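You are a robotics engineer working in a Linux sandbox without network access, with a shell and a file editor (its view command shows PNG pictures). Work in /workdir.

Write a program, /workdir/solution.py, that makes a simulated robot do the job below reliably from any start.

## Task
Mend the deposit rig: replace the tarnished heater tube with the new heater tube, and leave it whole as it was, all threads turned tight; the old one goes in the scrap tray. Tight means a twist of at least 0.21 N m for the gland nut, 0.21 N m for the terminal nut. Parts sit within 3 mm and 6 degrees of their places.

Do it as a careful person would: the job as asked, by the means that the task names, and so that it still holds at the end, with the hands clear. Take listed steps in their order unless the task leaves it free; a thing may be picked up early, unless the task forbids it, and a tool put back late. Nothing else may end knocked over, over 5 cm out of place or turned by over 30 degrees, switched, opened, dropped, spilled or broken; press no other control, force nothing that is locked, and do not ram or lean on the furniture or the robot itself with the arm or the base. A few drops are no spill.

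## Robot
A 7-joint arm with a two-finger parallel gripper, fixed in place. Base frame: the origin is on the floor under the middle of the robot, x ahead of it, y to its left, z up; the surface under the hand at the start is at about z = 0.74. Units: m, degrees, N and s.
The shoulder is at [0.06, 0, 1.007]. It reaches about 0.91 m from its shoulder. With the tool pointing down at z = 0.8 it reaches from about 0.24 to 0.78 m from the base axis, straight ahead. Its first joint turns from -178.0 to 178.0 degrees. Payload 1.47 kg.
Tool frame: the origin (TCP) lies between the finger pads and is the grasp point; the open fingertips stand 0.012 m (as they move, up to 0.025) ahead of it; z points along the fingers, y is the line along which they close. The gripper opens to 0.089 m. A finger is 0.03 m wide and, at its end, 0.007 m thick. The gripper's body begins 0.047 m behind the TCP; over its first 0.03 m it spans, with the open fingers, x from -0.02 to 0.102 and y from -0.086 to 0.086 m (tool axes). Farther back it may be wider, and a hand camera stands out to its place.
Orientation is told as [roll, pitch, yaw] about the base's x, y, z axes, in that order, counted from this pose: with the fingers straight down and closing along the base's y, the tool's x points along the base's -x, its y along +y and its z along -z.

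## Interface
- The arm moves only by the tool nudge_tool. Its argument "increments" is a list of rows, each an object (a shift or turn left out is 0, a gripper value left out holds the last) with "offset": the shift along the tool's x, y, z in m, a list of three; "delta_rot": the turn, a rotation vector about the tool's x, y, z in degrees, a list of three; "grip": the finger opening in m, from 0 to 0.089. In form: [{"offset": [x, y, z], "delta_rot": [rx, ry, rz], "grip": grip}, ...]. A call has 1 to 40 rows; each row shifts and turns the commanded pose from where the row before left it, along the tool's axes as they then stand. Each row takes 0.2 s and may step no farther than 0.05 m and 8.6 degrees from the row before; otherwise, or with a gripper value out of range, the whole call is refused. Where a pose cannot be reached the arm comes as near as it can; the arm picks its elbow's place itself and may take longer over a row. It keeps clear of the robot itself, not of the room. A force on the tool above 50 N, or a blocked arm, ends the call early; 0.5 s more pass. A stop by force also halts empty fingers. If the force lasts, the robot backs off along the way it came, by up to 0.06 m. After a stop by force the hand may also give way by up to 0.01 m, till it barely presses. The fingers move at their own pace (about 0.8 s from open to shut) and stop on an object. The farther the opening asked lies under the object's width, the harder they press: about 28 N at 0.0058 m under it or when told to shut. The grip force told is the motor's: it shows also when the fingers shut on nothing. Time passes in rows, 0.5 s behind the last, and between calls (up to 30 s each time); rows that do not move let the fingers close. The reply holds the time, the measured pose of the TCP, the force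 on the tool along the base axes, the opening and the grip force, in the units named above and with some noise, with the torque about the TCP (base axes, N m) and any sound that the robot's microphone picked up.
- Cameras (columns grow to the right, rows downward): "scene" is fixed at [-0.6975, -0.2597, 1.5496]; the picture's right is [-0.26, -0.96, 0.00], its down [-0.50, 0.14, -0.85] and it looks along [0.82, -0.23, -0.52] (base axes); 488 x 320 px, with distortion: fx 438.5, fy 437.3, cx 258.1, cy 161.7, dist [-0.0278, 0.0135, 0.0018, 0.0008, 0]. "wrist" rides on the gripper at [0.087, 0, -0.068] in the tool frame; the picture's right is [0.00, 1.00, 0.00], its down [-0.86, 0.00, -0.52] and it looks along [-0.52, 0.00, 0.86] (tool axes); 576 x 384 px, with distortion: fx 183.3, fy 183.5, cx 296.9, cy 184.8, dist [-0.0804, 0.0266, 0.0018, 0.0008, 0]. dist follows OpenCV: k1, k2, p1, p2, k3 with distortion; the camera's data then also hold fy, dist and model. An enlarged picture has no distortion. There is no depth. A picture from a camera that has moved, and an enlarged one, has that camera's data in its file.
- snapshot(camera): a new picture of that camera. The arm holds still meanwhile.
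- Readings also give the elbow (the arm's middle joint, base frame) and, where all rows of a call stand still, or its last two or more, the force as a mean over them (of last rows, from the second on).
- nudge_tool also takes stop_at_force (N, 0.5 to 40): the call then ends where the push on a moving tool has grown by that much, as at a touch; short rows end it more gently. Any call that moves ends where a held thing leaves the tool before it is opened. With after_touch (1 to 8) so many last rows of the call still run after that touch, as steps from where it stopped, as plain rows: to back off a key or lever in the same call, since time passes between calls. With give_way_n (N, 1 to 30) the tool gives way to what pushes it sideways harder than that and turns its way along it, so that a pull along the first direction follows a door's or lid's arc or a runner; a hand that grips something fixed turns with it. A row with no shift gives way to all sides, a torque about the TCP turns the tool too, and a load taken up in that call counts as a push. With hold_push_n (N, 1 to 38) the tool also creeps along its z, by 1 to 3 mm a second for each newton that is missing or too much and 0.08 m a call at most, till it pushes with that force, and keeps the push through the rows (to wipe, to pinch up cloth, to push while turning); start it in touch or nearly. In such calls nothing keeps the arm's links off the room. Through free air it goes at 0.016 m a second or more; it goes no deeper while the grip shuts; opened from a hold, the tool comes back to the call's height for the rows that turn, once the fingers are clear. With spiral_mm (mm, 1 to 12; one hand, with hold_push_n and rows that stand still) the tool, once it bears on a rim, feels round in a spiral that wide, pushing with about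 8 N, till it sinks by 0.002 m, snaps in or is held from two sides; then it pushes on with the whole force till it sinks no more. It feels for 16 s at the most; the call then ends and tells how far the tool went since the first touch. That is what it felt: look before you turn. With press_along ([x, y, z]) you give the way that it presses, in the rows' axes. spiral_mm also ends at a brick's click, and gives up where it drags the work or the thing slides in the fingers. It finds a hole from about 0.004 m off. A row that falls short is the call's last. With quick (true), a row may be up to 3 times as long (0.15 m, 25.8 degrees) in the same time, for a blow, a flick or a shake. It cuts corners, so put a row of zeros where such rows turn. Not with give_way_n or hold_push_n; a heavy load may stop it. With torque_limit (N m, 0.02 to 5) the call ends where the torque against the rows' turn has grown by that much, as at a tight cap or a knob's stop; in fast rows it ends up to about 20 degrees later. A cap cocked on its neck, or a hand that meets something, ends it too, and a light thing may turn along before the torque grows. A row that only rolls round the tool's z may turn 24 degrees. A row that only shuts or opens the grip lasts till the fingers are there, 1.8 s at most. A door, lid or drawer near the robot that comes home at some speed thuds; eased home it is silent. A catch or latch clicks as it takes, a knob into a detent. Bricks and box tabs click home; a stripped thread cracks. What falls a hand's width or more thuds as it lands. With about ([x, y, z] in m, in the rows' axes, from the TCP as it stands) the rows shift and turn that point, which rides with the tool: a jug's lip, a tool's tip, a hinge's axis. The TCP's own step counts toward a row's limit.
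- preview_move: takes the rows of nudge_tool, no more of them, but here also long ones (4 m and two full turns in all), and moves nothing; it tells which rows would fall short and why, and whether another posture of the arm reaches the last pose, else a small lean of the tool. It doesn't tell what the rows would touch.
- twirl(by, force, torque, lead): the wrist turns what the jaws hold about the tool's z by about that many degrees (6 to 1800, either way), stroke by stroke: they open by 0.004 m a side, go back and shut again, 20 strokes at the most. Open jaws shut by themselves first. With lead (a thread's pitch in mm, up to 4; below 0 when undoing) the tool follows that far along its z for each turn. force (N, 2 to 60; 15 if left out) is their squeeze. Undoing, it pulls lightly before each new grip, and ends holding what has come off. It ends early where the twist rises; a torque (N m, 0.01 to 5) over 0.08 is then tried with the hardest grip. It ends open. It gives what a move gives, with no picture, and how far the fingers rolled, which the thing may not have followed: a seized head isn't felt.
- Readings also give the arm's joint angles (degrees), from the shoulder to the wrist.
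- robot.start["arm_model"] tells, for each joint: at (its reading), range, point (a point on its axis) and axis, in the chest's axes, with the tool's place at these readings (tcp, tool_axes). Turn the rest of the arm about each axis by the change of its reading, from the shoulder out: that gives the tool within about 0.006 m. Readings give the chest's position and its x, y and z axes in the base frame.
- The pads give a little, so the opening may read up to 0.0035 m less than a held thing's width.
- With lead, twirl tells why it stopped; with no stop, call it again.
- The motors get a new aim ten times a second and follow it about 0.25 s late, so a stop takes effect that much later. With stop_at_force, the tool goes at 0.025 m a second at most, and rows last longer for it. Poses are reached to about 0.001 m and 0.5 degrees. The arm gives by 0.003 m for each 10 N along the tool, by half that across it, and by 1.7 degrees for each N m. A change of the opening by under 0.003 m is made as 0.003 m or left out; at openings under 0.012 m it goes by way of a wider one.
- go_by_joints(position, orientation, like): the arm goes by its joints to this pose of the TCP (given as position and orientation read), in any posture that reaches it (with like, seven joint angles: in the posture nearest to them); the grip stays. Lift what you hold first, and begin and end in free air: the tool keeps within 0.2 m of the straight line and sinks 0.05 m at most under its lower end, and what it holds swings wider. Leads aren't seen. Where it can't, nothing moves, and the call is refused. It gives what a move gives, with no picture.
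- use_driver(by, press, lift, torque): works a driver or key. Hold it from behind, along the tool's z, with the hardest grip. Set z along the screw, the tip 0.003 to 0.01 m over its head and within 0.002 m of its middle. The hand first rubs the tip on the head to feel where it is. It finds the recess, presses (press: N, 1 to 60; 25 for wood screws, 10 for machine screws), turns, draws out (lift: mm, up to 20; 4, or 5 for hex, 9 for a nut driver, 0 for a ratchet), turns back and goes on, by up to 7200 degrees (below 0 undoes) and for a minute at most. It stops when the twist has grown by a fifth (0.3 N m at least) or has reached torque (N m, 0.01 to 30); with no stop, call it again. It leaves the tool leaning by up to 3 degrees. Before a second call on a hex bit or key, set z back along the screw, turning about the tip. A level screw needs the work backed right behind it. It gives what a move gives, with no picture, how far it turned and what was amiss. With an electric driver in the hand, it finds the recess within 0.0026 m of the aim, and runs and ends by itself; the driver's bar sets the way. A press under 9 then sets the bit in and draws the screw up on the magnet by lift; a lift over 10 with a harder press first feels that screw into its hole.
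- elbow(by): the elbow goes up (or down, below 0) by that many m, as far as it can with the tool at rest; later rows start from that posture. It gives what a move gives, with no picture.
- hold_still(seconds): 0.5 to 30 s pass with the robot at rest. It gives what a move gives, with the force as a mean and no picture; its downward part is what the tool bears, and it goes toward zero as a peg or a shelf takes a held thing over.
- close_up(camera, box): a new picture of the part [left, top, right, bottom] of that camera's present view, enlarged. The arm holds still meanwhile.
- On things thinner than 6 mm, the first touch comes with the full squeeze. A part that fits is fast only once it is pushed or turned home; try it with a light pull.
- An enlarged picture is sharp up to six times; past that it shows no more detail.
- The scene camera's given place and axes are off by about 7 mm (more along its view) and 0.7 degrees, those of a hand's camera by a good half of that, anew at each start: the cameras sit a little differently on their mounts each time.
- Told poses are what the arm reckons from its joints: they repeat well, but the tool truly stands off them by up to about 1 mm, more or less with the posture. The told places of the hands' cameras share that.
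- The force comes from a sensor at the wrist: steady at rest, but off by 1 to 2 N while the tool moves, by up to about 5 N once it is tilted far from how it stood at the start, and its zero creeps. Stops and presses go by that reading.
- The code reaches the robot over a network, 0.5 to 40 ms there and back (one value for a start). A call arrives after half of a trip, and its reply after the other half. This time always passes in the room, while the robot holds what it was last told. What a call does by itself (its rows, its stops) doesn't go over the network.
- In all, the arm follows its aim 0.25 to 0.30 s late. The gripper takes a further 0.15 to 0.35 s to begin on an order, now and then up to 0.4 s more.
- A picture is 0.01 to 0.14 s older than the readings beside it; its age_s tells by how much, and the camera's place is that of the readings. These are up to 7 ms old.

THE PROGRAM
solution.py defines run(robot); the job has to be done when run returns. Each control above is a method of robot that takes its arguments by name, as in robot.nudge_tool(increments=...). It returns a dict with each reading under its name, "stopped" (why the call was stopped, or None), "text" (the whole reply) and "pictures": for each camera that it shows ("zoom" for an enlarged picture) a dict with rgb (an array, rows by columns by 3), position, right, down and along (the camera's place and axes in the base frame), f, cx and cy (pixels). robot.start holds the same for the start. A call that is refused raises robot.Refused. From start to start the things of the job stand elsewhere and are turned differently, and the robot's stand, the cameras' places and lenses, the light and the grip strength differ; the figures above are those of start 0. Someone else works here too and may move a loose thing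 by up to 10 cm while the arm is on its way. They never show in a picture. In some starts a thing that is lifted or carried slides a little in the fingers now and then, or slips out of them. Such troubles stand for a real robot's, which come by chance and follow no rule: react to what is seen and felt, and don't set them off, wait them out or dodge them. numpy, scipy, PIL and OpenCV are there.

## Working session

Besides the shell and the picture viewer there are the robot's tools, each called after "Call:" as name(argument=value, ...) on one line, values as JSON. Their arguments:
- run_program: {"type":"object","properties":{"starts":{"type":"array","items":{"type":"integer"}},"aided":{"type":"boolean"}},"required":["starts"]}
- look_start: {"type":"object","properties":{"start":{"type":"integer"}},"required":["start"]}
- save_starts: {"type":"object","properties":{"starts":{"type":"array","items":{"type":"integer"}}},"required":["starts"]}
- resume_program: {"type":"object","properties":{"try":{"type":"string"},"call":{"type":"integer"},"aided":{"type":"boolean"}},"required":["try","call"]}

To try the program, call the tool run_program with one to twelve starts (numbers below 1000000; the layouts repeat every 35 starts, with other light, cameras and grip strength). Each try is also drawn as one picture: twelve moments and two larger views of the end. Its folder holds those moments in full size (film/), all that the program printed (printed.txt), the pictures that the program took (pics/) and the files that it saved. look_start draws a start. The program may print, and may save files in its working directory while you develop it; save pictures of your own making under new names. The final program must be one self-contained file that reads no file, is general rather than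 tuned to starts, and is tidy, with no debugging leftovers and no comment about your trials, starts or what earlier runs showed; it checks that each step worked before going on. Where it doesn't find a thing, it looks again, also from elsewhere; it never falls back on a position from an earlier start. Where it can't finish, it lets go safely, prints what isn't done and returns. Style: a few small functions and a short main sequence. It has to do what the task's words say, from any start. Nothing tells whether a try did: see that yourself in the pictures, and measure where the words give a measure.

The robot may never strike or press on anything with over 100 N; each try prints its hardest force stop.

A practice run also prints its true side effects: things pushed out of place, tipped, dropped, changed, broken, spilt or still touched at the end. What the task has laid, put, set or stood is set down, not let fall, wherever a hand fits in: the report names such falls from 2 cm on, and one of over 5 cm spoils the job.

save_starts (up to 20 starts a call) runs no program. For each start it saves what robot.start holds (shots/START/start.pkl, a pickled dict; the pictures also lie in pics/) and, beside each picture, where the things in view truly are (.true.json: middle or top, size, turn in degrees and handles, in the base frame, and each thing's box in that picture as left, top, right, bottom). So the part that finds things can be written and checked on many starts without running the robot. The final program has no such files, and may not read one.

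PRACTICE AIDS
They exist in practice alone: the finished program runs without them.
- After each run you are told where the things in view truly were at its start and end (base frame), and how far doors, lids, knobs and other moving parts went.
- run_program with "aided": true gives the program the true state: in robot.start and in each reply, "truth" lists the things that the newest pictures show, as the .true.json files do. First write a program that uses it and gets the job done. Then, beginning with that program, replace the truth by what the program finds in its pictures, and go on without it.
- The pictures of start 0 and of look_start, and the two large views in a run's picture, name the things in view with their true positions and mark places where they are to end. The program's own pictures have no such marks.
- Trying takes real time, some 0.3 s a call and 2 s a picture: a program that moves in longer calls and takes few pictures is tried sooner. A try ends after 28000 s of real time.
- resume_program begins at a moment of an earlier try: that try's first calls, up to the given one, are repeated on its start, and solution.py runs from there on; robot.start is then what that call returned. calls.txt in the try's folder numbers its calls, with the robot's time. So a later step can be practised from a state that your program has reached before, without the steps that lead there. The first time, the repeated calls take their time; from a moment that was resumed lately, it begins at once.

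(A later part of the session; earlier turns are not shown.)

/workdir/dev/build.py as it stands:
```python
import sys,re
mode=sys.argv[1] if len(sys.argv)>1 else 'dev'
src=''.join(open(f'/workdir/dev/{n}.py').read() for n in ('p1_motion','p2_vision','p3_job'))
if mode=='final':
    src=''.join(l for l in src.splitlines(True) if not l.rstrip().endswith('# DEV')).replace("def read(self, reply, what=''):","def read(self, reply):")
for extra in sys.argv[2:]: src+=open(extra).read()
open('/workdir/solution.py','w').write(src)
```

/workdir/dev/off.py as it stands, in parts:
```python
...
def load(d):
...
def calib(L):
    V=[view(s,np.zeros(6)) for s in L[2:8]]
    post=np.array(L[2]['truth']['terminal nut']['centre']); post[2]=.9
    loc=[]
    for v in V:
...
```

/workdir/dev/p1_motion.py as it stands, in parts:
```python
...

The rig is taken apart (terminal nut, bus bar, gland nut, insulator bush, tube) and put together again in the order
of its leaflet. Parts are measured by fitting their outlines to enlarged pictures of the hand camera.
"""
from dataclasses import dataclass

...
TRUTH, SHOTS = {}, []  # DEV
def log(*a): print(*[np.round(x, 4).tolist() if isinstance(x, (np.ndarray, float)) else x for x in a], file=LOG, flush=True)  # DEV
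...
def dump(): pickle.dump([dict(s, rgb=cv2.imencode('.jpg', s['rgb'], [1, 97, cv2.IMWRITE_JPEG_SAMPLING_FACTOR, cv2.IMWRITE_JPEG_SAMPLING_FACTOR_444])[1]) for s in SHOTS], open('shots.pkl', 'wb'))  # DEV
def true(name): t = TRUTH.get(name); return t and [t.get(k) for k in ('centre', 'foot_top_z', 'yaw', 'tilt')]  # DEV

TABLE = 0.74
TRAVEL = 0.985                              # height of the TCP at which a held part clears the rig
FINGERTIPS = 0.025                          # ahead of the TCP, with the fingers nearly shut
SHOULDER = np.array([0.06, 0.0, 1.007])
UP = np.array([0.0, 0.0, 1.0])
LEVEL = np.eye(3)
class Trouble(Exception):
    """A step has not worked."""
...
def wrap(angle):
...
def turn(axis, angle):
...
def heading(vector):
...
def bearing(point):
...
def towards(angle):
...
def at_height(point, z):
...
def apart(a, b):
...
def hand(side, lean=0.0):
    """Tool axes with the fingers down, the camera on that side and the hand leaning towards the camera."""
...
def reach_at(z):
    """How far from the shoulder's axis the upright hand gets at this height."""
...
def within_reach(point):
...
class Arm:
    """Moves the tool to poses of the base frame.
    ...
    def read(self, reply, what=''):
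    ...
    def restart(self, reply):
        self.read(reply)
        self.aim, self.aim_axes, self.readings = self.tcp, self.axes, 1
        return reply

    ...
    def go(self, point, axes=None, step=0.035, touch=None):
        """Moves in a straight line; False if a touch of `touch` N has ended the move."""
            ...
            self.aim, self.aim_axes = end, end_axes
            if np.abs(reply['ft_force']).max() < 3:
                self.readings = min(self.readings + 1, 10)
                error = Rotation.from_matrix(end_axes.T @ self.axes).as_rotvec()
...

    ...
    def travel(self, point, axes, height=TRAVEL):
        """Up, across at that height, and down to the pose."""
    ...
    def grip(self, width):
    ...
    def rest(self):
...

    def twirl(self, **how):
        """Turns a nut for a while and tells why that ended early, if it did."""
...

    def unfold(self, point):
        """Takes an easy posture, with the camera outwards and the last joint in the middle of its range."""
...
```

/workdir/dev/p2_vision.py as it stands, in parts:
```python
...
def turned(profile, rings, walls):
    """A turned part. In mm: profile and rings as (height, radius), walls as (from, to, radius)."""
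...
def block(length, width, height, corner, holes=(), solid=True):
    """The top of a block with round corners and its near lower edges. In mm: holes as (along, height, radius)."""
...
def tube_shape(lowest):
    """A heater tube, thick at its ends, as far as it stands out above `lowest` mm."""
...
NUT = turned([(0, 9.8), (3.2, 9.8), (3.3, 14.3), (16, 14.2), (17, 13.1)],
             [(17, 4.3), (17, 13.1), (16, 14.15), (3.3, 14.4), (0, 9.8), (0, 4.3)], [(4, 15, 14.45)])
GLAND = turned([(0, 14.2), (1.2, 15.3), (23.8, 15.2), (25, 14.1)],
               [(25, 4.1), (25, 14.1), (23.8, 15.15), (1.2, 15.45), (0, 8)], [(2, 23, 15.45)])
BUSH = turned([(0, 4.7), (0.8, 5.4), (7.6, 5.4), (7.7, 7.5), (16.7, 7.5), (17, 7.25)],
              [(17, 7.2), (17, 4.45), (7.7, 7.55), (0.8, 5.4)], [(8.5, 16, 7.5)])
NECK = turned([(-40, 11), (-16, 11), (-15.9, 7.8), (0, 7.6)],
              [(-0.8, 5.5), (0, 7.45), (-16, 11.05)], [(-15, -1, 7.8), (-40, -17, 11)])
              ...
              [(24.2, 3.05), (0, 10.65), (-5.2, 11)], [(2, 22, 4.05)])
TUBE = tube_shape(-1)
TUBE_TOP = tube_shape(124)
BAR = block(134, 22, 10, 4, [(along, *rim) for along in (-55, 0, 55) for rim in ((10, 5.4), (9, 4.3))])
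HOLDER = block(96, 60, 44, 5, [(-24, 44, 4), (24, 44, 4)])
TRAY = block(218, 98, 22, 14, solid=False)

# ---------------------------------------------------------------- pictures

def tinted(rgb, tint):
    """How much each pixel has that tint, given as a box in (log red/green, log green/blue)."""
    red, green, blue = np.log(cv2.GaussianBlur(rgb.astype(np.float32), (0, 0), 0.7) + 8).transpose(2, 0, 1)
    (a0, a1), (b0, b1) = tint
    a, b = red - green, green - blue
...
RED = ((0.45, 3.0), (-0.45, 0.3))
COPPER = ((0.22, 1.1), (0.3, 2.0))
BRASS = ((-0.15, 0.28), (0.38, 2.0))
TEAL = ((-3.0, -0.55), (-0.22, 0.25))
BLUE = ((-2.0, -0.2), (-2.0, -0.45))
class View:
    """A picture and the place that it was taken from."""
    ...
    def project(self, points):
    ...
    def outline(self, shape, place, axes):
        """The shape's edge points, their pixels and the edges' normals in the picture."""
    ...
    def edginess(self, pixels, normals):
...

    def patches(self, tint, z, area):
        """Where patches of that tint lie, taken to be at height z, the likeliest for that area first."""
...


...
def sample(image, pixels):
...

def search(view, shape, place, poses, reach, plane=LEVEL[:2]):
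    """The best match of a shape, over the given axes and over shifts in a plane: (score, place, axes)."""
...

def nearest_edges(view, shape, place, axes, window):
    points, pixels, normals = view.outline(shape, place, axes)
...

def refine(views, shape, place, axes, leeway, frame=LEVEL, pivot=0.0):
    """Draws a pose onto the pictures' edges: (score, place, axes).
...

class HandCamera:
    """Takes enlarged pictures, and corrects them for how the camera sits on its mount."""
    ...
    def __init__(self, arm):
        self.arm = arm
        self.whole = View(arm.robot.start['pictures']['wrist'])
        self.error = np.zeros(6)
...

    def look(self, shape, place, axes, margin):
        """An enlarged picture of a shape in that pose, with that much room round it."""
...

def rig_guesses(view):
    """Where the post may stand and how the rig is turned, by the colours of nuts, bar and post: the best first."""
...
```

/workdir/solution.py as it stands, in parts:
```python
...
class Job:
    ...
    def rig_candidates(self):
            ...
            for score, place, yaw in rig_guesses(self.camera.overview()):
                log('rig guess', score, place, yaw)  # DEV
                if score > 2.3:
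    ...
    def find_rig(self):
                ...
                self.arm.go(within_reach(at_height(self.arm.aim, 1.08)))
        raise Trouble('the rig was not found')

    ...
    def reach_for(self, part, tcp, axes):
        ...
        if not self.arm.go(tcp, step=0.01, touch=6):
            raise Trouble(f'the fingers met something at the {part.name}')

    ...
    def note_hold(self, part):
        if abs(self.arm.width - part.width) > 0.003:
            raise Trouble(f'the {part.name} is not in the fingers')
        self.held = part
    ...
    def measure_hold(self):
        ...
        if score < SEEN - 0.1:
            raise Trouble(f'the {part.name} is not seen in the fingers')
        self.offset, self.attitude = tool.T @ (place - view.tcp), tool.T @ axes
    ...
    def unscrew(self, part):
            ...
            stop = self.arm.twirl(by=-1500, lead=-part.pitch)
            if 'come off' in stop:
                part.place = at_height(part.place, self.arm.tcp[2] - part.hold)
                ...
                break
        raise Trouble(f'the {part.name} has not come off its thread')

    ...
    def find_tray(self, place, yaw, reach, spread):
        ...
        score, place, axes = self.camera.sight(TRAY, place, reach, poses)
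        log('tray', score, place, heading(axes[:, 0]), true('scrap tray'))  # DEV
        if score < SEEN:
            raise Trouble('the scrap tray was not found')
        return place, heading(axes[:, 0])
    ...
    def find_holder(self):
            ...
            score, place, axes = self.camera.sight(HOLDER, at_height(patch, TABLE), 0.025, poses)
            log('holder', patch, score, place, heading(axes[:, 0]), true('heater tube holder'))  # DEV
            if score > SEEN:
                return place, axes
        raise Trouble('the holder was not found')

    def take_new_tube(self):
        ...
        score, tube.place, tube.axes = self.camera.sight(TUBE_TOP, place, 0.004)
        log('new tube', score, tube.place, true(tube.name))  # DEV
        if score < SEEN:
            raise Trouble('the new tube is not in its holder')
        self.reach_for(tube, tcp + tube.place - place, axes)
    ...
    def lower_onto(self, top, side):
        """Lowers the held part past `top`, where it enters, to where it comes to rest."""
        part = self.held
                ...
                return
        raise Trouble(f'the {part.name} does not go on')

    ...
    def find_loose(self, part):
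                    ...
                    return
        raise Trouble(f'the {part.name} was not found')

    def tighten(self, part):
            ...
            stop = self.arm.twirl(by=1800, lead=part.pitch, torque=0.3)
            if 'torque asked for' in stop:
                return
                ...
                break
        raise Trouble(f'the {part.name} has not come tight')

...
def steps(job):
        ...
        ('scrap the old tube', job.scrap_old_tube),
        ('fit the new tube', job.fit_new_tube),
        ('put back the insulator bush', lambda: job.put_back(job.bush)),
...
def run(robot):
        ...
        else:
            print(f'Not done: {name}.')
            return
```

View /workdir/pics/s.png

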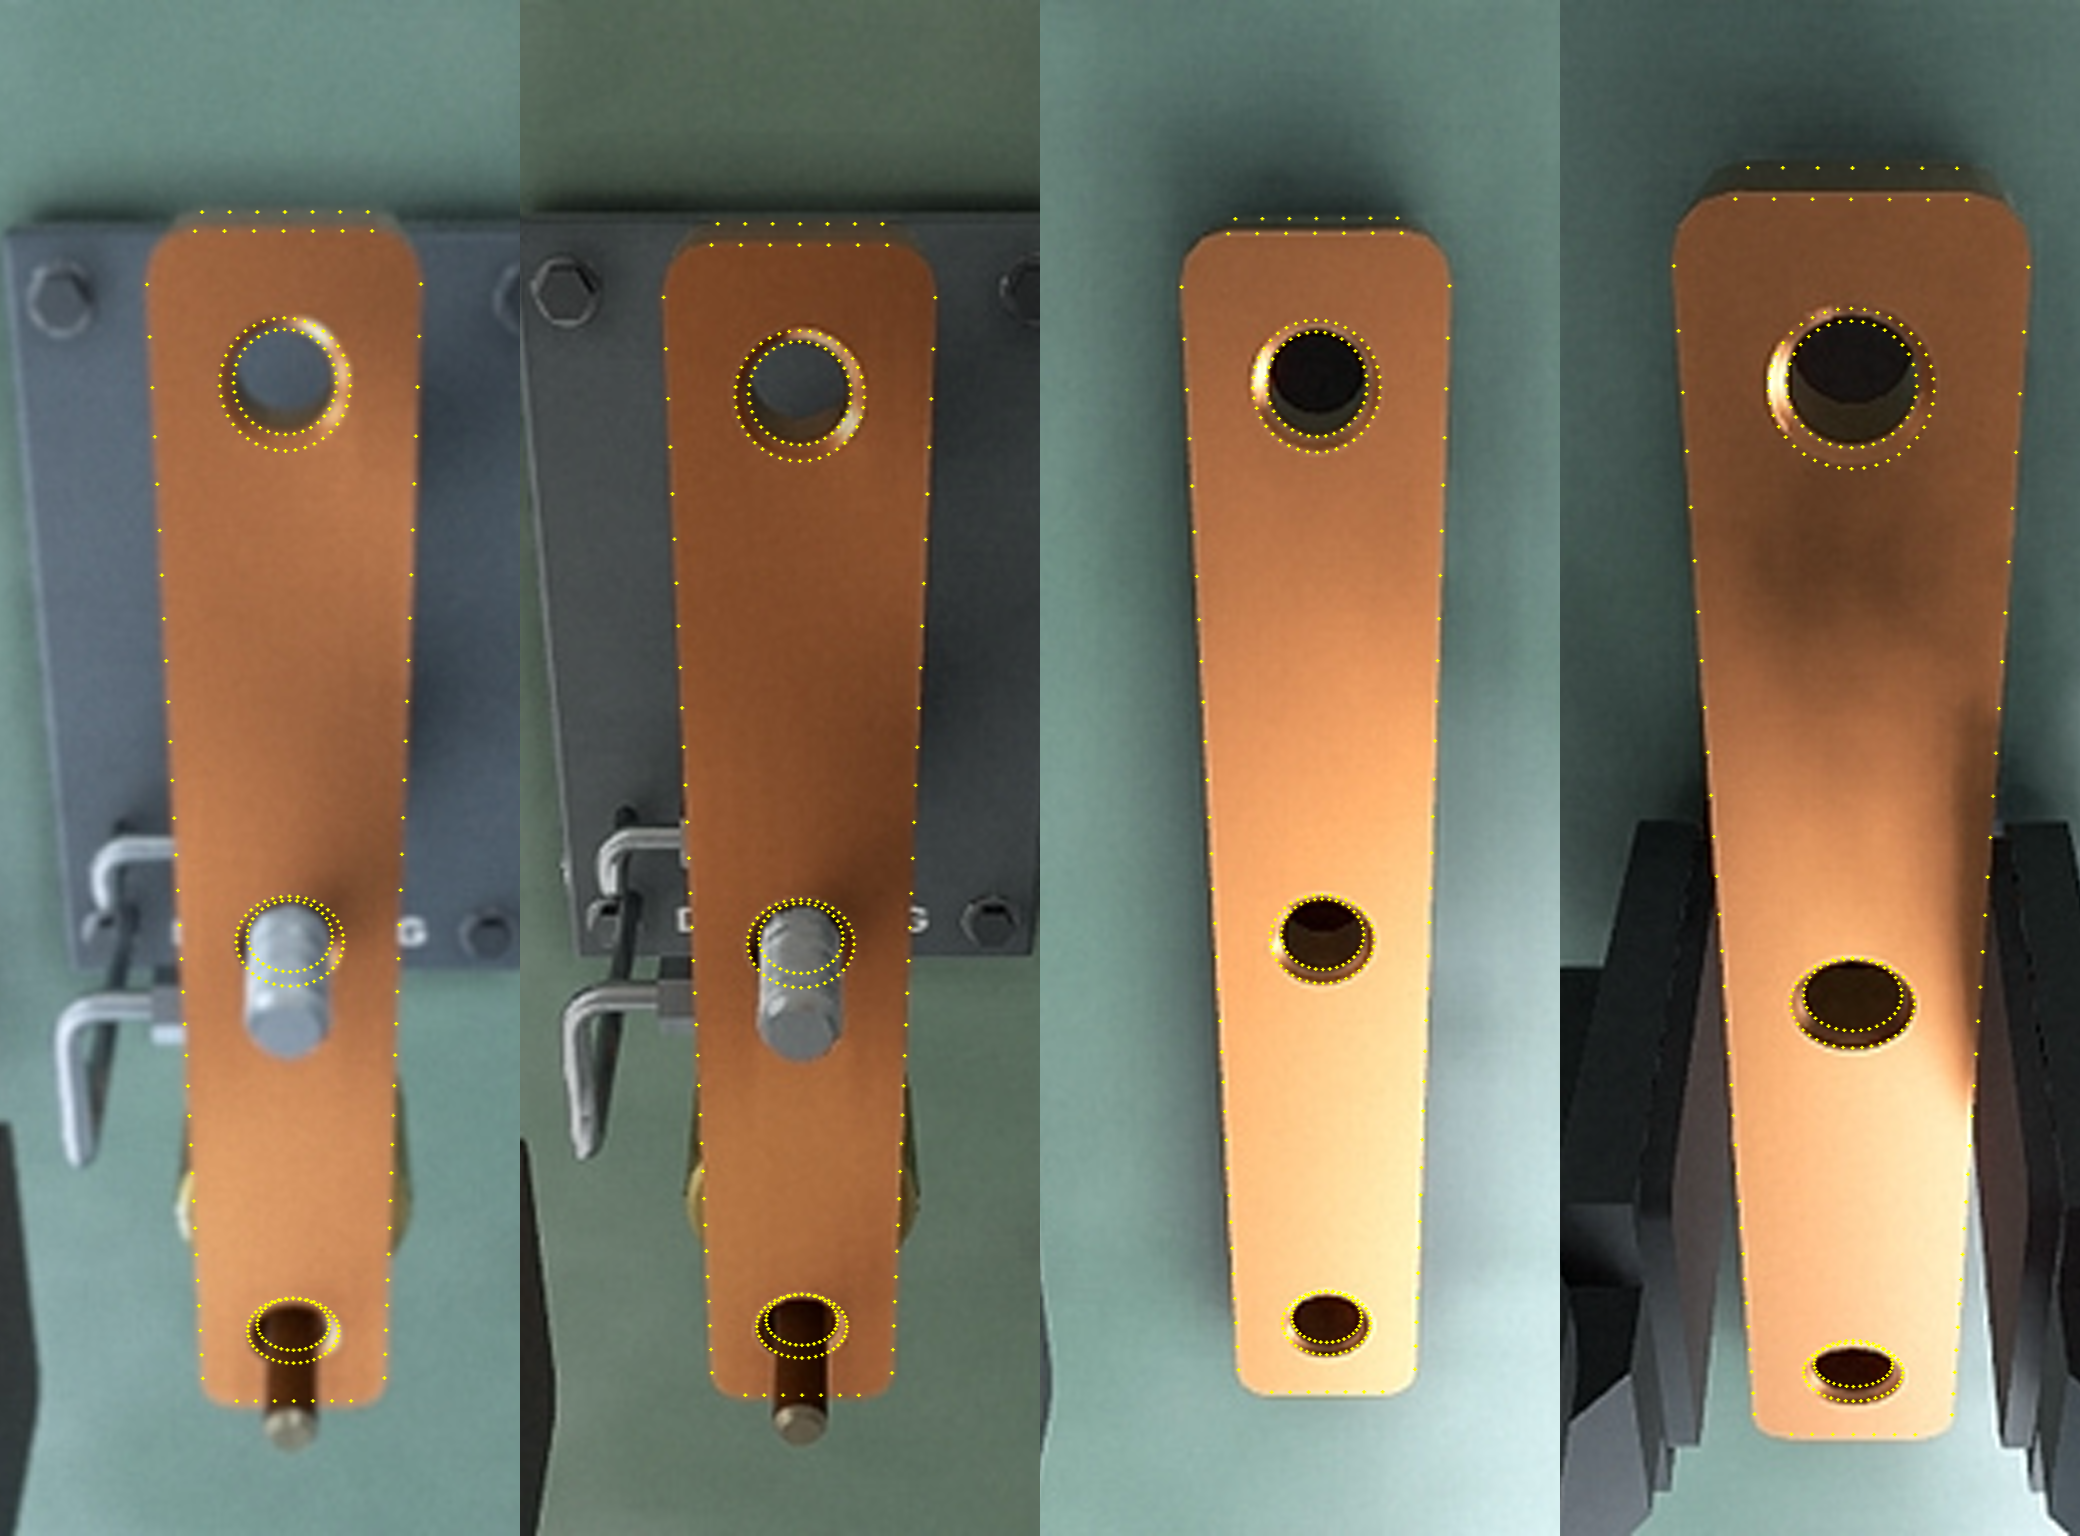

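```bash
cd /workdir && python3 - <<'E'
s=open('dev/p2_vision.py').read()
s=s.replace("BAR = block(134, 22, 10, 4,","BAR = block(134.8, 22.4, 10, 4,")
a=s.index("NECK = turned("); b=s.index("TUBE = tube_shape(-1)")
s=s[:a]+s[b:]
s=s.replace("[(25, 4.1), (25, 14.1), (23.8, 15.15), (1.2, 15.45), (0, 8)]","[(25, 4.1), (25, 14.1), (23.8, 15.15), (1.2, 15.45), (0, 14.2), (0, 8)]")
s=s.replace("[(17, 7.2), (17, 4.45), (7.7, 7.55), (0.8, 5.4)], [(8.5, 16, 7.5)])","[(17, 7.18), (17, 4.43), (7.7, 7.52), (0.8, 5.38), (0, 3.3)], [(8.5, 16, 7.48), (1.5, 7, 5.38)])")
a=s.index("def search("); b=s.index("def nearest_edges")
s=s[:a]+'''def search(view, shape, poses, reach, plane=LEVEL[:2]):
    """The best match of a shape, over the given poses (place, axes) and over shifts in a plane."""
    scale = view.scale(poses[0][0])
    while True:
        steps = np.linspace(-reach, reach, int(np.clip(reach * scale, 13, 101)) | 1)
        shifts = np.stack(np.meshgrid(steps, steps), axis=-1).reshape(-1, 2) @ plane
        fits = []
        for place, axes in poses:
            points, _, normals = view.outline(shape, place, axes)
            scores = view.edginess(view.project(place + points @ axes.T + shifts[:, None]), normals).mean(axis=1)
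            fits.append(Fit(float(scores.max()), place + shifts[scores.argmax()], axes))
        fits.sort(key=lambda fit: -fit.score)
        poses, reach = [fit[1:] for fit in fits[:8]], 1.5 * (steps[1] - steps[0])
        if reach * scale < 1.5:
            return fits[0]


'''+s[b:]
a=s.index("def refine("); b=s.index("class HandCamera")
s=s[:a]+'''def refine(view, shape, fit, leeway, frame=LEVEL, pivot=0.0):
    """Draws a fit onto the picture's edges.

    `leeway` is how far it may be off along (mm) and about (degrees) the frame's axes, 0 where it is known. It turns
    about the point of its own z at `pivot`.
    """
    def pose(x):
        x = x * leeway
        axes = Rotation.from_rotvec(frame @ x[3:], degrees=True).as_matrix() @ fit.axes
        return fit.place + frame @ x[:3] / 1000 + pivot * (fit.axes - axes)[:, 2], axes

    def misfit(x, points, pixels, normals, weights):
        place, axes = pose(x)
        return np.r_[x, weights * ((view.project(place + points @ axes.T) - pixels) * normals).sum(axis=1)]

    x = np.zeros(6)
    for window in (6, 4, 3, 2, 2):
        edges = nearest_edges(view, shape, *pose(x), window)
        x = least_squares(misfit, x, args=edges, loss='soft_l1', f_scale=0.7, max_nfev=15).x
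    note(view, shape, fit.place, fit.axes, *pose(x))  # DEV
    return Fit(view.score(shape, *pose(x)), *pose(x))


'''+s[b:]
a=s.index("    def look(self, shape"); b=s.index("def rig_guesses")
s=s[:a]+'''    def look(self, shape, poses, margin):
        """An enlarged picture that takes in a shape in all these poses, with that much room round it."""
        self.arm.rest()
        whole = self.whole
        whole.eye, whole.axes = self.pose(self.arm.tcp, self.arm.axes @ self.AXES, self.error)
        size = np.array(whole.rgb.shape[1::-1])
        points = np.vstack([place + whole.outline(shape, place, axes)[0] @ axes.T for place, axes in poses])
        pixels = np.vstack([whole.project(points + k * margin * way) for way in whole.axes.T[:2] for k in (-1, 1)])
        low, high = np.clip([pixels.min(axis=0), pixels.max(axis=0)], 0, size)
        half = size / 2 * np.clip(((high - low) / size).max(), 1 / 6, 0.9)
        middle = np.clip((low + high) / 2, half, size - half)
        reply = self.arm.robot.close_up(camera='wrist', box=[int(k) for k in (*(middle - half), *(middle + half))])
        TRUTH.update({t['name']: t for t in reply.get('truth') or []})  # DEV
        return self.view(reply['pictures']['zoom'])

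    def sight(self, shape, poses, reach, tint=None, leeway=(2, 2, 0, 0, 0, 3)):
        """Measures a thing that is within `reach` of one of these poses; None if it is not there."""
        view = self.look(shape, poses, reach + 0.003)
        fit = refine(view, shape, search(view, shape, poses, reach), leeway)
        log('      sight', view.n, fit.score, tint and view.share(tint, shape, fit), fit.place, 'z', fit.axes[:, 2], 'yaw', heading(fit.axes[:, 0]))  # DEV
        return fit if fit.score > SEEN and (not tint or view.share(tint, shape, fit) > 0.2) else None

    def calibrate(self, views, shape, place):
        """Finds the mount's error from views of one fixed thing of known height, and returns where that stands."""
        fits = [refine(view, shape, search(view, shape, [(place, LEVEL)], 0.015), (15, 15, 15, 1, 1, 0))
                for view in views]
        seen = [(view, view.axes.T @ (fit.place - view.eye)) for view, fit in zip(views, fits) if fit.score > SEEN]

        def misfit(x):
            cameras = [(*self.pose(view.tcp, view.told, x[:6]), local) for view, local in seen]
            gaps = [eye + axes @ local - at_height(x[6:], place[2]) for eye, axes, local in cameras]
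            return np.r_[np.ravel(gaps) / 0.0004, x[:3] / 0.004, x[3:6] / 0.007]

        best = least_squares(misfit, np.r_[self.error, place[:2]], x_scale=1e-3, loss='soft_l1')
        log('calibrate', best.x * 1000, [round(f.score, 2) for f in fits], np.round(best.fun[:-6] * 0.4, 1))  # DEV
        if len(seen) < len(views) - 1 or np.median(np.abs(best.fun)) > 2:
            raise Trouble('the views of the rig disagree')
        self.error = best.x[:6]
        return at_height(best.x[6:], place[2])


'''+s[b:]
s=s.replace('''    def patches(self''','''    def share(self, tint, shape, fit):
        """How much of a fitted shape has that tint."""
        pixels = self.outline(shape, fit.place, fit.axes)[1]
        inside = [pixels + (np.roll(pixels, len(pixels) // k, axis=0) - pixels) * 0.3 for k in (2, 3, 5)]
        return float(sample(tinted(self.rgb, tint), np.array(inside)).mean())

    def patches(self''')
s=s.replace('''# ---------------------------------------------------------------- pictures
''','''# ---------------------------------------------------------------- pictures

Fit = namedtuple('Fit', 'score place axes')
SEEN = 0.45                                 # an outline with this score has been seen

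''')
open('dev/p2_vision.py','w').write(s)
s=open('dev/p1_motion.py').read()
s=s.replace("from dataclasses import dataclass","from collections import namedtuple\nfrom dataclasses import dataclass")
s=s.replace("self.aim, self.aim_axes, self.readings = self.tcp, self.axes, 1","self.aim, self.aim_axes, self.readings = self.tcp, self.axes, 0")
s=s.replace("            if np.abs(reply['ft_force']).max() < 3:\n","            if not touch:\n")
s=s.replace('''    def twirl(self''','''    def feel(self):
        """Presses down and feels round for the hole that a held part has just missed."""
        self.restart(self.robot.nudge_tool(increments=[{}] * 3, hold_push_n=10, spiral_mm=4,
                                           press_along=(self.aim_axes.T @ -UP).tolist()))

    def twirl(self''')
open('dev/p1_motion.py','w').write(s)
E
cat > dev/p3_job.py <<'E'


# ---------------------------------------------------------------- the things on the bench

SPAN = 0.055                                # from the bore to the post
NECK_TOP = 0.8645
RIG_TOP = 0.915                             # of the tube and the stud
TURNING = 17                                # the hand's lean on a part that it is to turn by a quarter


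@dataclass(eq=False)
class Part:
    name: str
    shape: object
    tint: object
    size: tuple                             # length, width between the fingers, height
    waist: float                            # where the fingers take it, above its foot
    hold: float                             # height of the TCP above its foot, for a grip on the rig
    seat: float                             # height of its foot in the whole rig
    rest: float                             # ... and at most, when it has only been put on
    pitch: float = 0.0                      # of its thread, in mm
    home: object = None                     # where its foot belongs
    place: object = None                    # where its foot was last seen or left
    axes: object = None

    def middle(self):
        return self.place + self.axes[:, 2] * self.size[2] / 2

    def lying(self, spot, axes):
        """Its pose when it lies with these axes on that spot."""
        rise = self.size[2 if abs(axes[2, 2]) > 0.7 else 1] / 2
        return spot + rise * UP - axes[:, 2] * self.size[2] / 2, axes

    def ways_to_lie(self, spot):
        if self.shape is BAR:
            ways = [turn('z', yaw) for yaw in range(0, 180, 3)]
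        elif self.shape is TUBE:
            ways = [turn('yz', (90, yaw)) for yaw in range(0, 180, 2)]
        else:
            ways = [LEVEL, turn('y', 180)] + [turn('yz', (90, yaw)) for yaw in range(0, 360, 10)]
        return [self.lying(spot, axes) for axes in ways]

    def columns(self):
        """The room that it takes, as upright columns (top, radius)."""
        length, width, height = self.size
        way = self.axes[:, 0] * (length - width) + self.axes[:, 2] * max(0, height - width)
        return [(self.middle() + way * k + min(width, height) / 2 * UP, width / 2) for k in np.linspace(-0.5, 0.5, 7)]


class Bench:
    """What is known of the rig and the things round it."""

    def __init__(self):
        self.nut = Part('terminal nut', NUT, RED, (0.028, 0.028, 0.017), 0.012, 0.028, 0.900, 0.911, 1.25)
        self.bar = Part('bus bar', BAR, COPPER, (0.134, 0.022, 0.010), 0.005, 0.0265, 0.890, 0.894)
        self.gland = Part('gland nut', GLAND, BRASS, (0.030, 0.030, 0.025), 0.012, 0.027, 0.855, 0.864, 1.5)
        self.bush = Part('insulator bush', BUSH, TEAL, (0.015, 0.015, 0.017), 0.012, 0.0345, 0.857, 0.862)
        self.old = Part('tarnished tube', TUBE, None, (0.006, 0.006, 0.161), 0.143, 0.146, 0.754, 0.760)
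        self.new = Part('new tube', TUBE, None, (0.006, 0.006, 0.161), 0.143, 0.146, 0.754, 0.760)
        self.parts = [self.nut, self.bar, self.gland, self.bush, self.old, self.new]
        self.bore = self.yaw = self.tray = self.holder = None

    def set_rig(self, post, bore):
        self.bore, self.yaw = at_height(bore, TABLE), heading(post - bore)
        for part in self.parts:
            part.home = at_height(post if part in (self.nut, self.bar) else bore, part.seat)

    def at(self, along, left, z=TABLE):
        """A point told from the bore: along the bar towards the post, and to the left of that."""
        return at_height(self.bore + turn('z', self.yaw) @ [along, left, 0], z)

    def on_floor(self, point):
        """The spot under a point: on the rig's base plate, in the tray or on the table."""
        for middle, axes, half, z in ((self.at(0.03, 0), turn('z', self.yaw), (0.07, 0.05), 0.748),
                                      (self.tray.place, self.tray.axes, (0.107, 0.047), 0.744)):
            if (np.abs((point - middle) @ axes)[:2] < half).all():
                return at_height(point, z)
        return at_height(point, TABLE)

    def columns(self, but):
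        """All that stands in the way, but for one part, as upright columns (top, radius)."""
        columns = [(self.at(0, 0, RIG_TOP), 0.012), (self.at(SPAN, 0, RIG_TOP), 0.012), (self.at(0, 0.03, 0.85), 0.015)]
        rim = [(x, y) for x in np.linspace(-0.107, 0.107, 15) for y in np.linspace(-0.047, 0.047, 7)
               if abs(x) > 0.1 or abs(y) > 0.04]
        columns += [(self.tray.place + self.tray.axes @ [x, y, 0.022], 0.004) for x, y in rim]
        columns += [(self.holder.place + self.holder.axes @ [x, y, 0.048], 0.016)
                    for x in np.linspace(-0.034, 0.034, 4) for y in (-0.016, 0.016)]
        return columns + [column for part in self.parts if part is not but for column in part.columns()]

    def clearance(self, part, tcp, axes):
        """How far the hand, open round a part, stays from everything else."""
        balls = np.array([(*at_height(top, z), radius) for top, radius in self.columns(part)
                          for z in np.arange(top[2] - radius, TABLE - radius, -0.01)])
        local, finger = (balls[:, :3] - tcp) @ axes, part.size[1] / 2 + 0.015
        boxes = [((-0.016, -finger, -0.02), (0.016, finger, FINGERTIPS)),
                 ((-0.02, -finger - 0.03, -0.05), (0.02, finger + 0.03, -0.005)),
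                 ((-0.03, -0.075, -0.09), (0.11, 0.075, -0.047)),
                 ((-0.05, -0.06, -0.35), (0.11, 0.06, -0.09))]
        gaps = [np.linalg.norm(local - np.clip(local, low, high), axis=1) for low, high in boxes]
        return (np.min(gaps, axis=0) - balls[:, 3]).min()

    def free_spots(self, part):
        """Spots on the table with room for a part, the nearest to the rig first."""
        spots = [self.at(along, left) for along in (-0.14, -0.21) for left in np.arange(-0.36, 0.2, 0.07)]
        room = max(part.size) / 2 + 0.035
        spots = [spot for spot in spots if 0.28 < apart(spot, SHOULDER) < reach_at(TRAVEL)
                 and all(apart(spot, top) > room + radius for top, radius in self.columns(part))]
        return sorted(spots, key=lambda spot: apart(spot, self.at(0, -0.08)))


# ---------------------------------------------------------------- the hand and what it holds

class Hand:
    """Takes, carries and lets go of parts. `offset` and `attitude` are the held part's pose in the tool's frame."""

    def __init__(self, arm, camera):
        self.arm, self.camera = arm, camera
        self.part = self.offset = self.attitude = None

    def reach_for(self, part, tcp, axes):
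        """Lowers the open fingers round a part."""
        self.arm.grip(part.size[1] + 0.016)
        self.arm.travel(tcp + 0.04 * UP, axes)
        if not self.arm.go(tcp, step=0.01, touch=5) and self.arm.tcp[2] > tcp[2] + 0.004:
            raise Trouble(f'the fingers met something at the {part.name}')

    def take(self, part, tcp, axes):
        self.reach_for(part, tcp, axes)
        self.arm.grip(0.0)
        self.note(part)

    def note(self, part):
        """Checks that the fingers have closed on a part, and notes how it sits in them."""
        if abs(self.arm.width - part.size[1]) > 0.003:
            raise Trouble(f'the {part.name} is not in the fingers')
        self.part = part
        top = self.arm.axes.T @ part.axes[:, 2]
        self.attitude = turn('y', np.degrees(np.arctan2(top[0], top[2])))
        self.offset = self.arm.axes.T @ (part.place - self.arm.tcp) * [1, 0, 1]

    def pose(self):
        return self.arm.tcp + self.arm.axes @ self.offset, self.arm.axes @ self.attitude

    def measure(self):
        """Looks how the held part sits in the fingers now; False if that cannot be made out."""
        part, pads = self.part, np.array([0, 0, 0.015])
        view = self.camera.look(part.shape, [self.pose()], 0.012)
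        tool = view.tool
        poses = [(view.tcp + tool @ (pads + turn('y', tilt) @ (self.offset - pads)),
                  tool @ turn('y', tilt) @ self.attitude) for tilt in range(-15, 16, 3)]
        fit = search(view, part.shape, poses, 0.014, tool.T[[0, 2]])
        fit = refine(view, part.shape, fit, (4, 1, 4, 0.3, 3, 0.3), tool, part.waist)
        log('      hold', view.n, part.name, fit.score, 'was', self.offset * 1000, 'is', tool.T @ (fit.place - view.tcp) * 1000, 'z', tool.T @ fit.axes[:, 2], fit.place, true(part.name))  # DEV
        if fit.score > SEEN:
            self.offset, self.attitude = tool.T @ (fit.place - view.tcp), tool.T @ fit.axes
        return fit.score > SEEN

    def lean_for(self, tilt):
        """The hand's lean at which the held part's top is tilted that far towards the camera's side."""
        return wrap(tilt - np.degrees(np.arctan2(self.attitude[0, 2], -self.attitude[2, 2])))

    def bring(self, foot, axes, **how):
        return self.arm.go(foot - axes @ self.offset, axes, **how)

    def lift(self, height):
        """Draws the held part straight up until its foot is that high."""
        rise = height - self.pose()[0][2]
        if rise > 0 and not self.arm.go(self.arm.aim + rise * UP, step=0.01, touch=15):
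            raise Trouble(f'the {self.part.name} does not come up')

    def carry(self, foot, axes):
        hanging = max(-(pose @ self.offset)[2] for pose in (axes, self.arm.aim_axes))
        self.arm.travel(foot - axes @ self.offset, axes, max(TRAVEL - 0.015, RIG_TOP + 0.02 + hanging))

    def lower(self, foot, axes):
        """Lowers the held part until it, or a finger, bears on something."""
        self.bring(foot - 0.008 * UP, axes, step=0.003, touch=3)
        log('      lowered', self.part.name, self.pose()[0])  # DEV

    def let_go(self):
        part, self.part = self.part, None
        part.place, part.axes = self.pose()
        self.arm.grip(part.size[1] + 0.012)

    def withdraw(self):
        self.arm.go(within_reach(self.arm.aim + 0.05 * UP), step=0.02)


# ---------------------------------------------------------------- the job

class Job:
    def __init__(self, robot):
        self.arm = Arm(robot)
        self.camera = HandCamera(self.arm)
        self.hand = Hand(self.arm, self.camera)
        self.bench = Bench()

    # ------------------------------------------------------------ finding things

    def rig_candidates(self):
        guesses = [g for picture in self.arm.robot.start['pictures'].values() for g in rig_guesses(View(picture))]
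        spots = [place for score, place, _ in sorted(guesses, key=lambda g: -g[0]) if score > 3]
        for spot in spots + [SHOULDER + 0.55 * towards(side) for side in (0, -45, 45, -90, 90)]:
            self.arm.unfold(within_reach(at_height(spot - 0.1 * towards(bearing(spot)), 1.1)))
            for score, place, yaw in rig_guesses(self.camera.overview()):
                log('rig guess', score, place, yaw)  # DEV
                if score > 2:
                    yield at_height(place, self.bench.nut.seat), yaw

    def find_rig(self):
        for post, yaw in self.rig_candidates():
            self.arm.go(within_reach(at_height(post, 1.04)), hand(bearing(post)))
            nut = self.camera.sight(NUT, [(post, LEVEL)], 0.03, RED, (15, 15, 15, 0, 0, 0))
            if nut:
                return self.measure_rig(at_height(nut.place, post[2]), yaw)
        raise Trouble('the rig was not found')

    def measure_rig(self, post, yaw):
        arm, camera, bench = self.arm, self.camera, self.bench
        views = []
        for side, z in ((0, 1.02), (-100, 1.02), (-100, 0.945), (0, 0.945), (100, 0.945), (100, 1.02)):
            arm.go(within_reach(at_height(post, z)), hand(bearing(post) + side))
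            views.append(camera.look(NUT, [(post, LEVEL)], 0.015))
        post = camera.calibrate(views, NUT, post)
        poses = [(at_height(post, bench.bar.seat), turn('z', yaw + k)) for k in range(-30, 31, 2)]
        bar = camera.sight(BAR, poses, 0.002, COPPER)
        if not bar:
            raise Trouble('the bus bar was not found')
        bench.set_rig(post, post - SPAN * bar.axes[:, 0])
        for part in bench.parts:
            part.place, part.axes = part.home, bar.axes

    def find_tray(self):
        """Looks for the tray from where the hand is, near where it was or should be."""
        bench = self.bench
        _, place, axes = bench.tray or (0, bench.at(0.04, -0.25), turn('z', bench.yaw - 90))
        for reach, spread in ((0.01, 3), (0.12, 45)):
            poses = [(place, turn('z', k) @ axes) for k in range(-spread, spread + 1, 3)]
            tray = self.camera.sight(TRAY, poses, reach)
            log('tray', true('scrap tray'))  # DEV
            if tray and tray.score > 0.6:
                bench.tray = tray
                return
        raise Trouble('the scrap tray was not found')

    def find_holder(self):
        """Finds the holder, and the new tube if that stands in it."""
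        bench, tube = self.bench, self.bench.new
        for along, left in ((0.02, 0.14), (-0.1, 0.25), (0.15, 0.25)):
            self.arm.travel(within_reach(bench.at(along, left, 1.04)), hand(bench.yaw), 1.04)
            for patch in self.camera.overview().patches(BLUE, TABLE + 0.03, 0.008):
                if apart(patch, bench.at(0.05, 0.15)) > 0.3:
                    continue
                self.arm.go(within_reach(at_height(patch, TRAVEL)), hand(bearing(patch)))
                poses = [(at_height(patch, TABLE), turn('z', yaw)) for yaw in range(0, 180, 4)]
                holder = self.camera.sight(HOLDER, poses, 0.025, BLUE)
                log('holder', patch, true('heater tube holder'))  # DEV
                if holder:
                    bench.holder = holder
                    holes = [(holder.place + holder.axes @ [k, 0, 0.004], LEVEL) for k in (-0.024, 0.024)]
                    return self.seen(tube, self.camera.sight(TUBE_TOP, holes, 0.006))
        raise Trouble('the holder was not found')

    def survey(self):
        """Finds the rig, the tray and the new tube before anything is taken apart."""
        bench = self.bench
        if bench.bore is None:
            self.find_rig()
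        self.arm.travel(within_reach(bench.at(0.02, -0.2, 1.02)), hand(bench.yaw - 90), 1.02)
        self.find_tray()
        if not self.find_holder():
            raise Trouble('the new tube was not found')

    def seen(self, part, fit):
        log('   seen', part.name, fit and fit.place, true(part.name))  # DEV
        if fit:
            part.place, part.axes = fit.place, fit.axes
        return fit is not None

    def on_rig(self, part):
        """Looks whether a part is on the rig, seated or higher up."""
        bench = self.bench
        shape, highest = (TUBE_TOP, 0.8) if part.shape is TUBE else (part.shape, RIG_TOP + 0.002)
        for low, high in ((part.seat - 0.003, part.rest + 0.002), (part.rest, highest)):
            self.arm.travel(within_reach(at_height(part.home, max(0.95, high + part.size[2] + 0.04))), hand(bench.yaw))
            poses = [(at_height(part.home, z), turn('z', bench.yaw)) for z in np.arange(low, high, 0.002)]
            leeway = (0.3, 2, 2, 0, 0, 2) if part.shape is BAR else (2, 2, 2, 0, 0, 0)
            if self.seen(part, self.camera.sight(shape, poses, 0.003, part.tint, leeway)):
                return True
        return False

    def lies_near(self, part, point, reach):
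        """Looks whether a part lies on the bench near that point, any way up."""
        self.arm.travel(within_reach(at_height(point, TRAVEL)), hand(self.bench.yaw - 90))
        poses = part.ways_to_lie(self.bench.on_floor(point))
        return self.seen(part, self.camera.sight(part.shape, poses, reach, part.tint, (3, 3, 1, 1, 1, 5)))

    def locate(self, part):
        """Finds a part that may have been moved or may have fallen."""
        bench, last = self.bench, part.middle()
        if last[2] < TABLE + 0.03 and self.lies_near(part, last, 0.012) or self.on_rig(part):
            return
        for spot in (last, bench.at(-0.12, -0.1), bench.at(0.03, -0.25), bench.at(-0.08, 0.15), bench.at(0.12, 0)):
            for side in (-90, 60):
                self.arm.travel(within_reach(at_height(spot, TRAVEL)), hand(bench.yaw + side))
                for patch in self.camera.overview().patches(part.tint, TABLE + 0.01, part.size[0] * part.size[1]):
                    log('   patch', patch, true(part.name))  # DEV
                    if apart(patch, spot) < 0.25 and self.lies_near(part, patch, 0.015):
                        return
        raise Trouble(f'the {part.name} was not found')

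    # ------------------------------------------------------------ taking and setting down

    def unscrew(self, part):
        self.hand.reach_for(part, part.place + part.hold * UP, hand(self.bench.yaw))
        for _ in range(8):
            stop = self.arm.twirl(by=-1500, lead=-part.pitch)
            if 'come off' in stop:
                part.place = at_height(part.place, self.arm.tcp[2] - part.hold)
                return self.hand.note(part)
            if stop:
                break
        raise Trouble(f'the {part.name} has not come off its thread')

    def take_from_rig(self, part):
        if part.pitch and part.place[2] < part.rest + 0.003:
            self.unscrew(part)
        else:
            self.hand.take(part, part.place + part.hold * UP, hand(self.bench.yaw))
        self.hand.lift(RIG_TOP + 0.007)

    def take_from_table(self, part):
        """Takes a part by the grip that has room and lets it be stood up soonest."""
        bench, top = self.bench, part.axes[:, 2]
        if part.shape is BAR or abs(top[2]) < 0.7:
            sides = heading(part.axes[:, 0] if part.shape is BAR else top) + np.array([0, 180])
        else:
            sides = bench.yaw + np.arange(-90, 270, 15)
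        grips, floor = [], bench.on_floor(part.middle())[2]
        for side in sides:
            for lean in (0, TURNING, 30, -15, -30, -45):
                axes, tilt = hand(side, lean), np.degrees(np.arctan2(top @ towards(side), top[2]))
                gap = 0.0045 if part is bench.bush and top[2] > 0.7 else 0.0015
                tips = at_height(part.place + part.waist * top, floor + gap + 0.015 * abs(axes[2, 0]))
                tcp = tips - FINGERTIPS * axes[:, 2]
                cost = (abs(self.best_tilt(lean - tilt)) + abs(lean) + abs(wrap(side - bench.yaw + 90)) / 20
                        + 20000 * max(0, 0.012 - bench.clearance(part, tcp, axes)))
                grips.append((cost, tcp, axes))
                log('        grip', round(side), lean, round(cost), bench.clearance(part, tcp, axes)) if cost < 40 else None  # DEV
        self.hand.take(part, *min(grips, key=lambda grip: grip[0])[1:])
        self.hand.lift(self.hand.pose()[0][2] + 0.02)

    @staticmethod
    def best_tilt(upright_lean):
        """The least tilt at which a part can be laid on the table, if the hand holds it upright at that lean."""
        return next((tilt for tilt in (0, 90, -90) if TURNING - 95 < wrap(upright_lean + tilt) < 35), 180)

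    def set_down(self):
        """Sets the held part on a free spot, as nearly upright as the hand can turn it."""
        bench, part = self.bench, self.hand.part
        tilt = self.best_tilt(self.hand.lean_for(0))
        plans = []
        for rank, spot in enumerate(bench.free_spots(part)):
            for side in (-90, -45, 0, 45, 90):
                axes = hand(bench.yaw + side, self.hand.lean_for(tilt))
                foot, _ = part.lying(spot, axes @ self.hand.attitude)
                tcp = foot - axes @ self.hand.offset
                cramped = max(0, 0.02 - bench.clearance(part, tcp, axes)) + max(0, 0.33 - apart(tcp - 0.25 * axes[:, 2], SHOULDER))
                plans.append((rank + (side + 90) / 100 + 1000 * cramped, spot, bench.yaw + side, foot, axes))
        _, spot, side, foot, axes = min(plans, key=lambda plan: plan[0])
        self.hand.carry(foot + 0.035 * UP, axes)
        self.hand.measure()
        axes = hand(side, self.hand.lean_for(tilt))
        self.hand.lower(part.lying(spot, axes @ self.hand.attitude)[0], axes)
        self.hand.let_go()
        self.hand.withdraw()

    def fetch(self, part):
        """Ends with the part upright in an upright hand, after standing it up if it has toppled."""
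        for _ in range(4):
            if part.place[2] > 0.8:
                return self.take_from_rig(part)
            self.take_from_table(part)
            if abs(self.hand.lean_for(0)) < 10:
                return
            self.set_down()
            self.locate(part)
        raise Trouble(f'the {part.name} could not be stood up')

    # ------------------------------------------------------------ the steps

    def take_off(self, part):
        bench = self.bench
        self.locate(part)
        if part.place[2] > 0.8:
            if part.pitch and part.place[2] < part.seat + 0.002:
                part.home = at_height(part.place, part.seat)
                bench.set_rig(bench.nut.home, bench.gland.home)
            self.take_from_rig(part)
            self.set_down()

    def scrap_old_tube(self):
        arm, bench, tube = self.arm, self.bench, self.bench.old
        if not self.hand.part:
            self.locate(tube)
            axes = hand(bearing(bench.bore) + 235, 60)
            tcp = tube.place + tube.waist * UP - 0.018 * axes[:, 2]
            arm.go(tcp + 0.09 * UP, axes)
            self.hand.take(tube, tcp, axes)
            self.hand.lift(RIG_TOP + 0.007)
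        side = heading(bench.tray.axes[:, 0])
        near_end = bench.tray.place - 0.08 * towards(side)
        arm.go(at_height(near_end, 1.05), hand(side, self.hand.lean_for(0)))
        arm.go(at_height(near_end, 0.95), hand(side, self.hand.lean_for(-90)))
        self.find_tray()
        side = heading(bench.tray.axes[:, 0])
        for height in (0.06, 0.025, 0):
            axes = hand(side, self.hand.lean_for(-90))
            foot, _ = tube.lying(at_height(bench.tray.place, 0.744 + height), axes @ self.hand.attitude)
            self.hand.bring(foot, axes) if height else self.hand.lower(foot, axes)
            self.hand.measure() if height == 0.06 else None
        self.hand.let_go()
        arm.go(arm.aim + 0.12 * UP)
        ok = self.seen(tube, self.camera.sight(TUBE, tube.ways_to_lie(at_height(bench.tray.place, 0.744))[::1], 0.03))  # DEV
        arm.go(bench.at(0, -0.12, TRAVEL), hand(bench.yaw))

    def put_on(self, top):
        """Lowers the held part past `top`, where it enters, to where it comes to rest."""
        part, side = self.hand.part, self.bench.yaw
        self.hand.carry(top + 0.018 * UP, hand(side, self.hand.lean_for(0)))
        if not self.hand.measure():
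            raise Trouble(f'the {part.name} is not seen in the fingers')
        axes = hand(side, self.hand.lean_for(0))
        top = top + AIM_OFF  # DEV
        self.hand.bring(top + 0.004 * UP, axes)
        for _ in range(4):
            foot = self.hand.pose()[0]
            self.hand.lower(at_height(part.home if foot[2] < top[2] - 0.005 else foot, part.seat), axes)
            if self.hand.pose()[0][2] < part.rest:
                return self.hand.let_go()
            self.arm.feel()
        raise Trouble(f'the {part.name} does not go on')

    def fit_new_tube(self):
        bench, tube = self.bench, self.bench.new
        if not self.hand.part:
            if not self.find_holder():
                raise Trouble('the new tube is not in its holder')
            beyond = max(0.0, apart(tube.place, SHOULDER) - reach_at(0.945))
            axes = hand(bearing(tube.place), -np.degrees(np.arcsin(min(beyond / 0.2, 0.5))))
            self.hand.take(tube, tube.place + tube.hold * UP, axes)
            self.hand.lift(0.796)
        self.put_on(at_height(tube.home, NECK_TOP))
        self.check(tube)

    def tighten(self, part):
        self.arm.go(at_height(part.home, part.place[2] + part.hold), hand(self.bench.yaw))
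        for _ in range(6):
            stop = self.arm.twirl(by=1800, lead=part.pitch, torque=0.3)
            if 'torque asked for' in stop:
                return
            if stop:
                break
        raise Trouble(f'the {part.name} has not come tight')

    def check(self, part):
        self.hand.withdraw()
        if not self.on_rig(part) or abs(part.place[2] - part.seat) > 0.002:
            raise Trouble(f'the {part.name} is not seated')

    def put_back(self, part):
        bench = self.bench
        self.locate(part)
        self.fetch(part)
        self.put_on(at_height(bench.new.place if part is bench.bush else part.home, RIG_TOP))
        if part.pitch:
            self.tighten(part)
        self.check(part)

    def recover(self):
        """Brings the hand up and frees it of all but a tube."""
        self.arm.rest()
        self.camera.overview()  # DEV
        part = self.hand.part
        if part and self.arm.width > 0.003:
            if part.shape is not TUBE:
                self.hand.lift(RIG_TOP + 0.007)
                self.set_down()
            return
        if part:
            part.place, self.hand.part = self.hand.pose()[0], None
        self.arm.grip(min(self.arm.width + 0.016, 0.06))
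        self.arm.go(within_reach(at_height(self.arm.aim, max(self.arm.aim[2], TRAVEL))))


AIM_OFF = np.zeros(3)  # DEV
def steps(job):
    bench = job.bench
    parts = [bench.nut, bench.bar, bench.gland, bench.bush]
    return ([('find the rig, the tray and the new tube', job.survey)]
            + [(f'take off the {part.name}', partial(job.take_off, part)) for part in parts]
            + [('put the tarnished tube in the scrap tray', job.scrap_old_tube), ('fit the new tube', job.fit_new_tube)]
            + [(f'put back the {part.name}', partial(job.put_back, part)) for part in reversed(parts)])


def attempt(job, step):
    """Tries a step a few times; True once it has worked."""
    for _ in range(4):
        try:
            step()
            return True
        except (Trouble, job.arm.robot.Refused) as trouble:
            log('TROUBLE', trouble)  # DEV
            with suppress(Trouble, job.arm.robot.Refused):
                job.recover()
        finally:  # DEV
            dump()  # DEV
    return False


def run(robot):
    robot = Counted(robot)  # DEV
    job = Job(robot)
    first = resume(job)  # DEV
    todo = steps(job)
    for done, (name, step) in enumerate(todo):
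        if done < first: continue  # DEV
        save(job, done, name)  # DEV
        if not attempt(job, step):
            print('Not done:', '; '.join(name for name, _ in todo[done:]))
            return
E
python3 - <<'E'
s=open('/workdir/dev/p1_motion.py').read()
s=s.replace("from dataclasses import dataclass","from contextlib import suppress\nfrom dataclasses import dataclass\nfrom functools import partial")
s=s.replace("def true(name): t = TRUTH.get(name);","def true(name): t = TRUTH.get(name.replace(' tube', ' heater tube') if name.endswith(' tube') else name);")
s=s.replace("def true(name):",'''class Counted:  # DEV
    def __init__(s, robot): s.r, s.calls, s.start, s.Refused = robot, 0, robot.start, robot.Refused  # DEV
    def __getattr__(s, k):  # DEV
        def call(**kw): s.calls += 1; return getattr(s.r, k)(**kw)  # DEV
        return call  # DEV
def save(job, done, name):  # DEV
    job.arm.rest(); log('=====', done, name, 'call', job.arm.robot.calls, 't', job.arm.reply['time_s']); b = job.bench  # DEV
    pickle.dump(dict(calls=job.arm.robot.calls, error=job.camera.error, whole=job.camera.whole.__dict__, bench=(b.bore, b.yaw, b.tray and tuple(b.tray), b.holder and tuple(b.holder)), parts=[(p.home, p.place, p.axes) for p in b.parts]), open(f'state{done}.pkl', 'wb'))  # DEV
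def restore(job, path):  # DEV
    s = pickle.load(open(path, 'rb')); b = job.bench; job.arm.robot.calls = s['calls']; job.camera.error = s['error']; job.camera.whole.__dict__ = s['whole']  # DEV
    b.bore, b.yaw, b.tray, b.holder = *s['bench'][:2], *[f and Fit(*f) for f in s['bench'][2:]]  # DEV
    for p, v in zip(b.parts, s['parts']): p.home, p.place, p.axes = v  # DEV
def resume(job): return 0  # DEV
def true(name):''')
open('/workdir/dev/p1_motion.py','w').write(s)
s=open('/workdir/dev/p2_vision.py').read()
s=s.replace("        self.whole = View(arm.robot.start['pictures']['wrist'])","        if 'wrist' not in arm.robot.start.get('pictures', {}): arm.robot.start['pictures'] = arm.robot.r.snapshot(camera='wrist')['pictures']  # DEV\n        self.whole = View(arm.robot.start['pictures']['wrist'])")
open('/workdir/dev/p2_vision.py','w').write(s)
E
python3 dev/build.py dev; cd dev; cat > t7.py <<'E'
from off import *
import time
b=S.Bench(); b.set_rig(np.array([.665,.07,.9]),np.array([.61,.07,.9]))
for p in b.parts: p.place,p.axes=p.home,S.LEVEL
b.tray=S.Fit(1,b.at(.04,-.25),S.turn('z',-90)); b.holder=S.Fit(1,np.array([.529,.219,.74]),S.turn('z',-72)); b.new.place=np.array([.536,.196,.744])
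for p in b.parts[:4]:
    t=time.time(); sp=b.free_spots(p); p.place=sp[0]; p.axes=S.turn('z',-90)
    print(p.name,(sp[0]-b.bore)*100,len(sp),[round(b.clearance(p,sp[0]+.027*S.UP,S.hand(s))*1000) for s in (-90,-45,0,45,90)],time.time()-t)
E
python3 t7.py
```

```text
terminal nut [-14.  -8.   0.] 15 [67, 59, 15, 31, 50] 0.015580415725708008
bus bar [-14. -22.   0.] 7 [74, 52, 57, 52, 63] 0.013908624649047852
gland nut [-14.  -1.   0.] 11 [40, 19, 15, 2, 23] 0.013823509216308594
insulator bush [-14.   6.   0.] 10 [14, -4, -3, -3, -3] 0.013356924057006836
```

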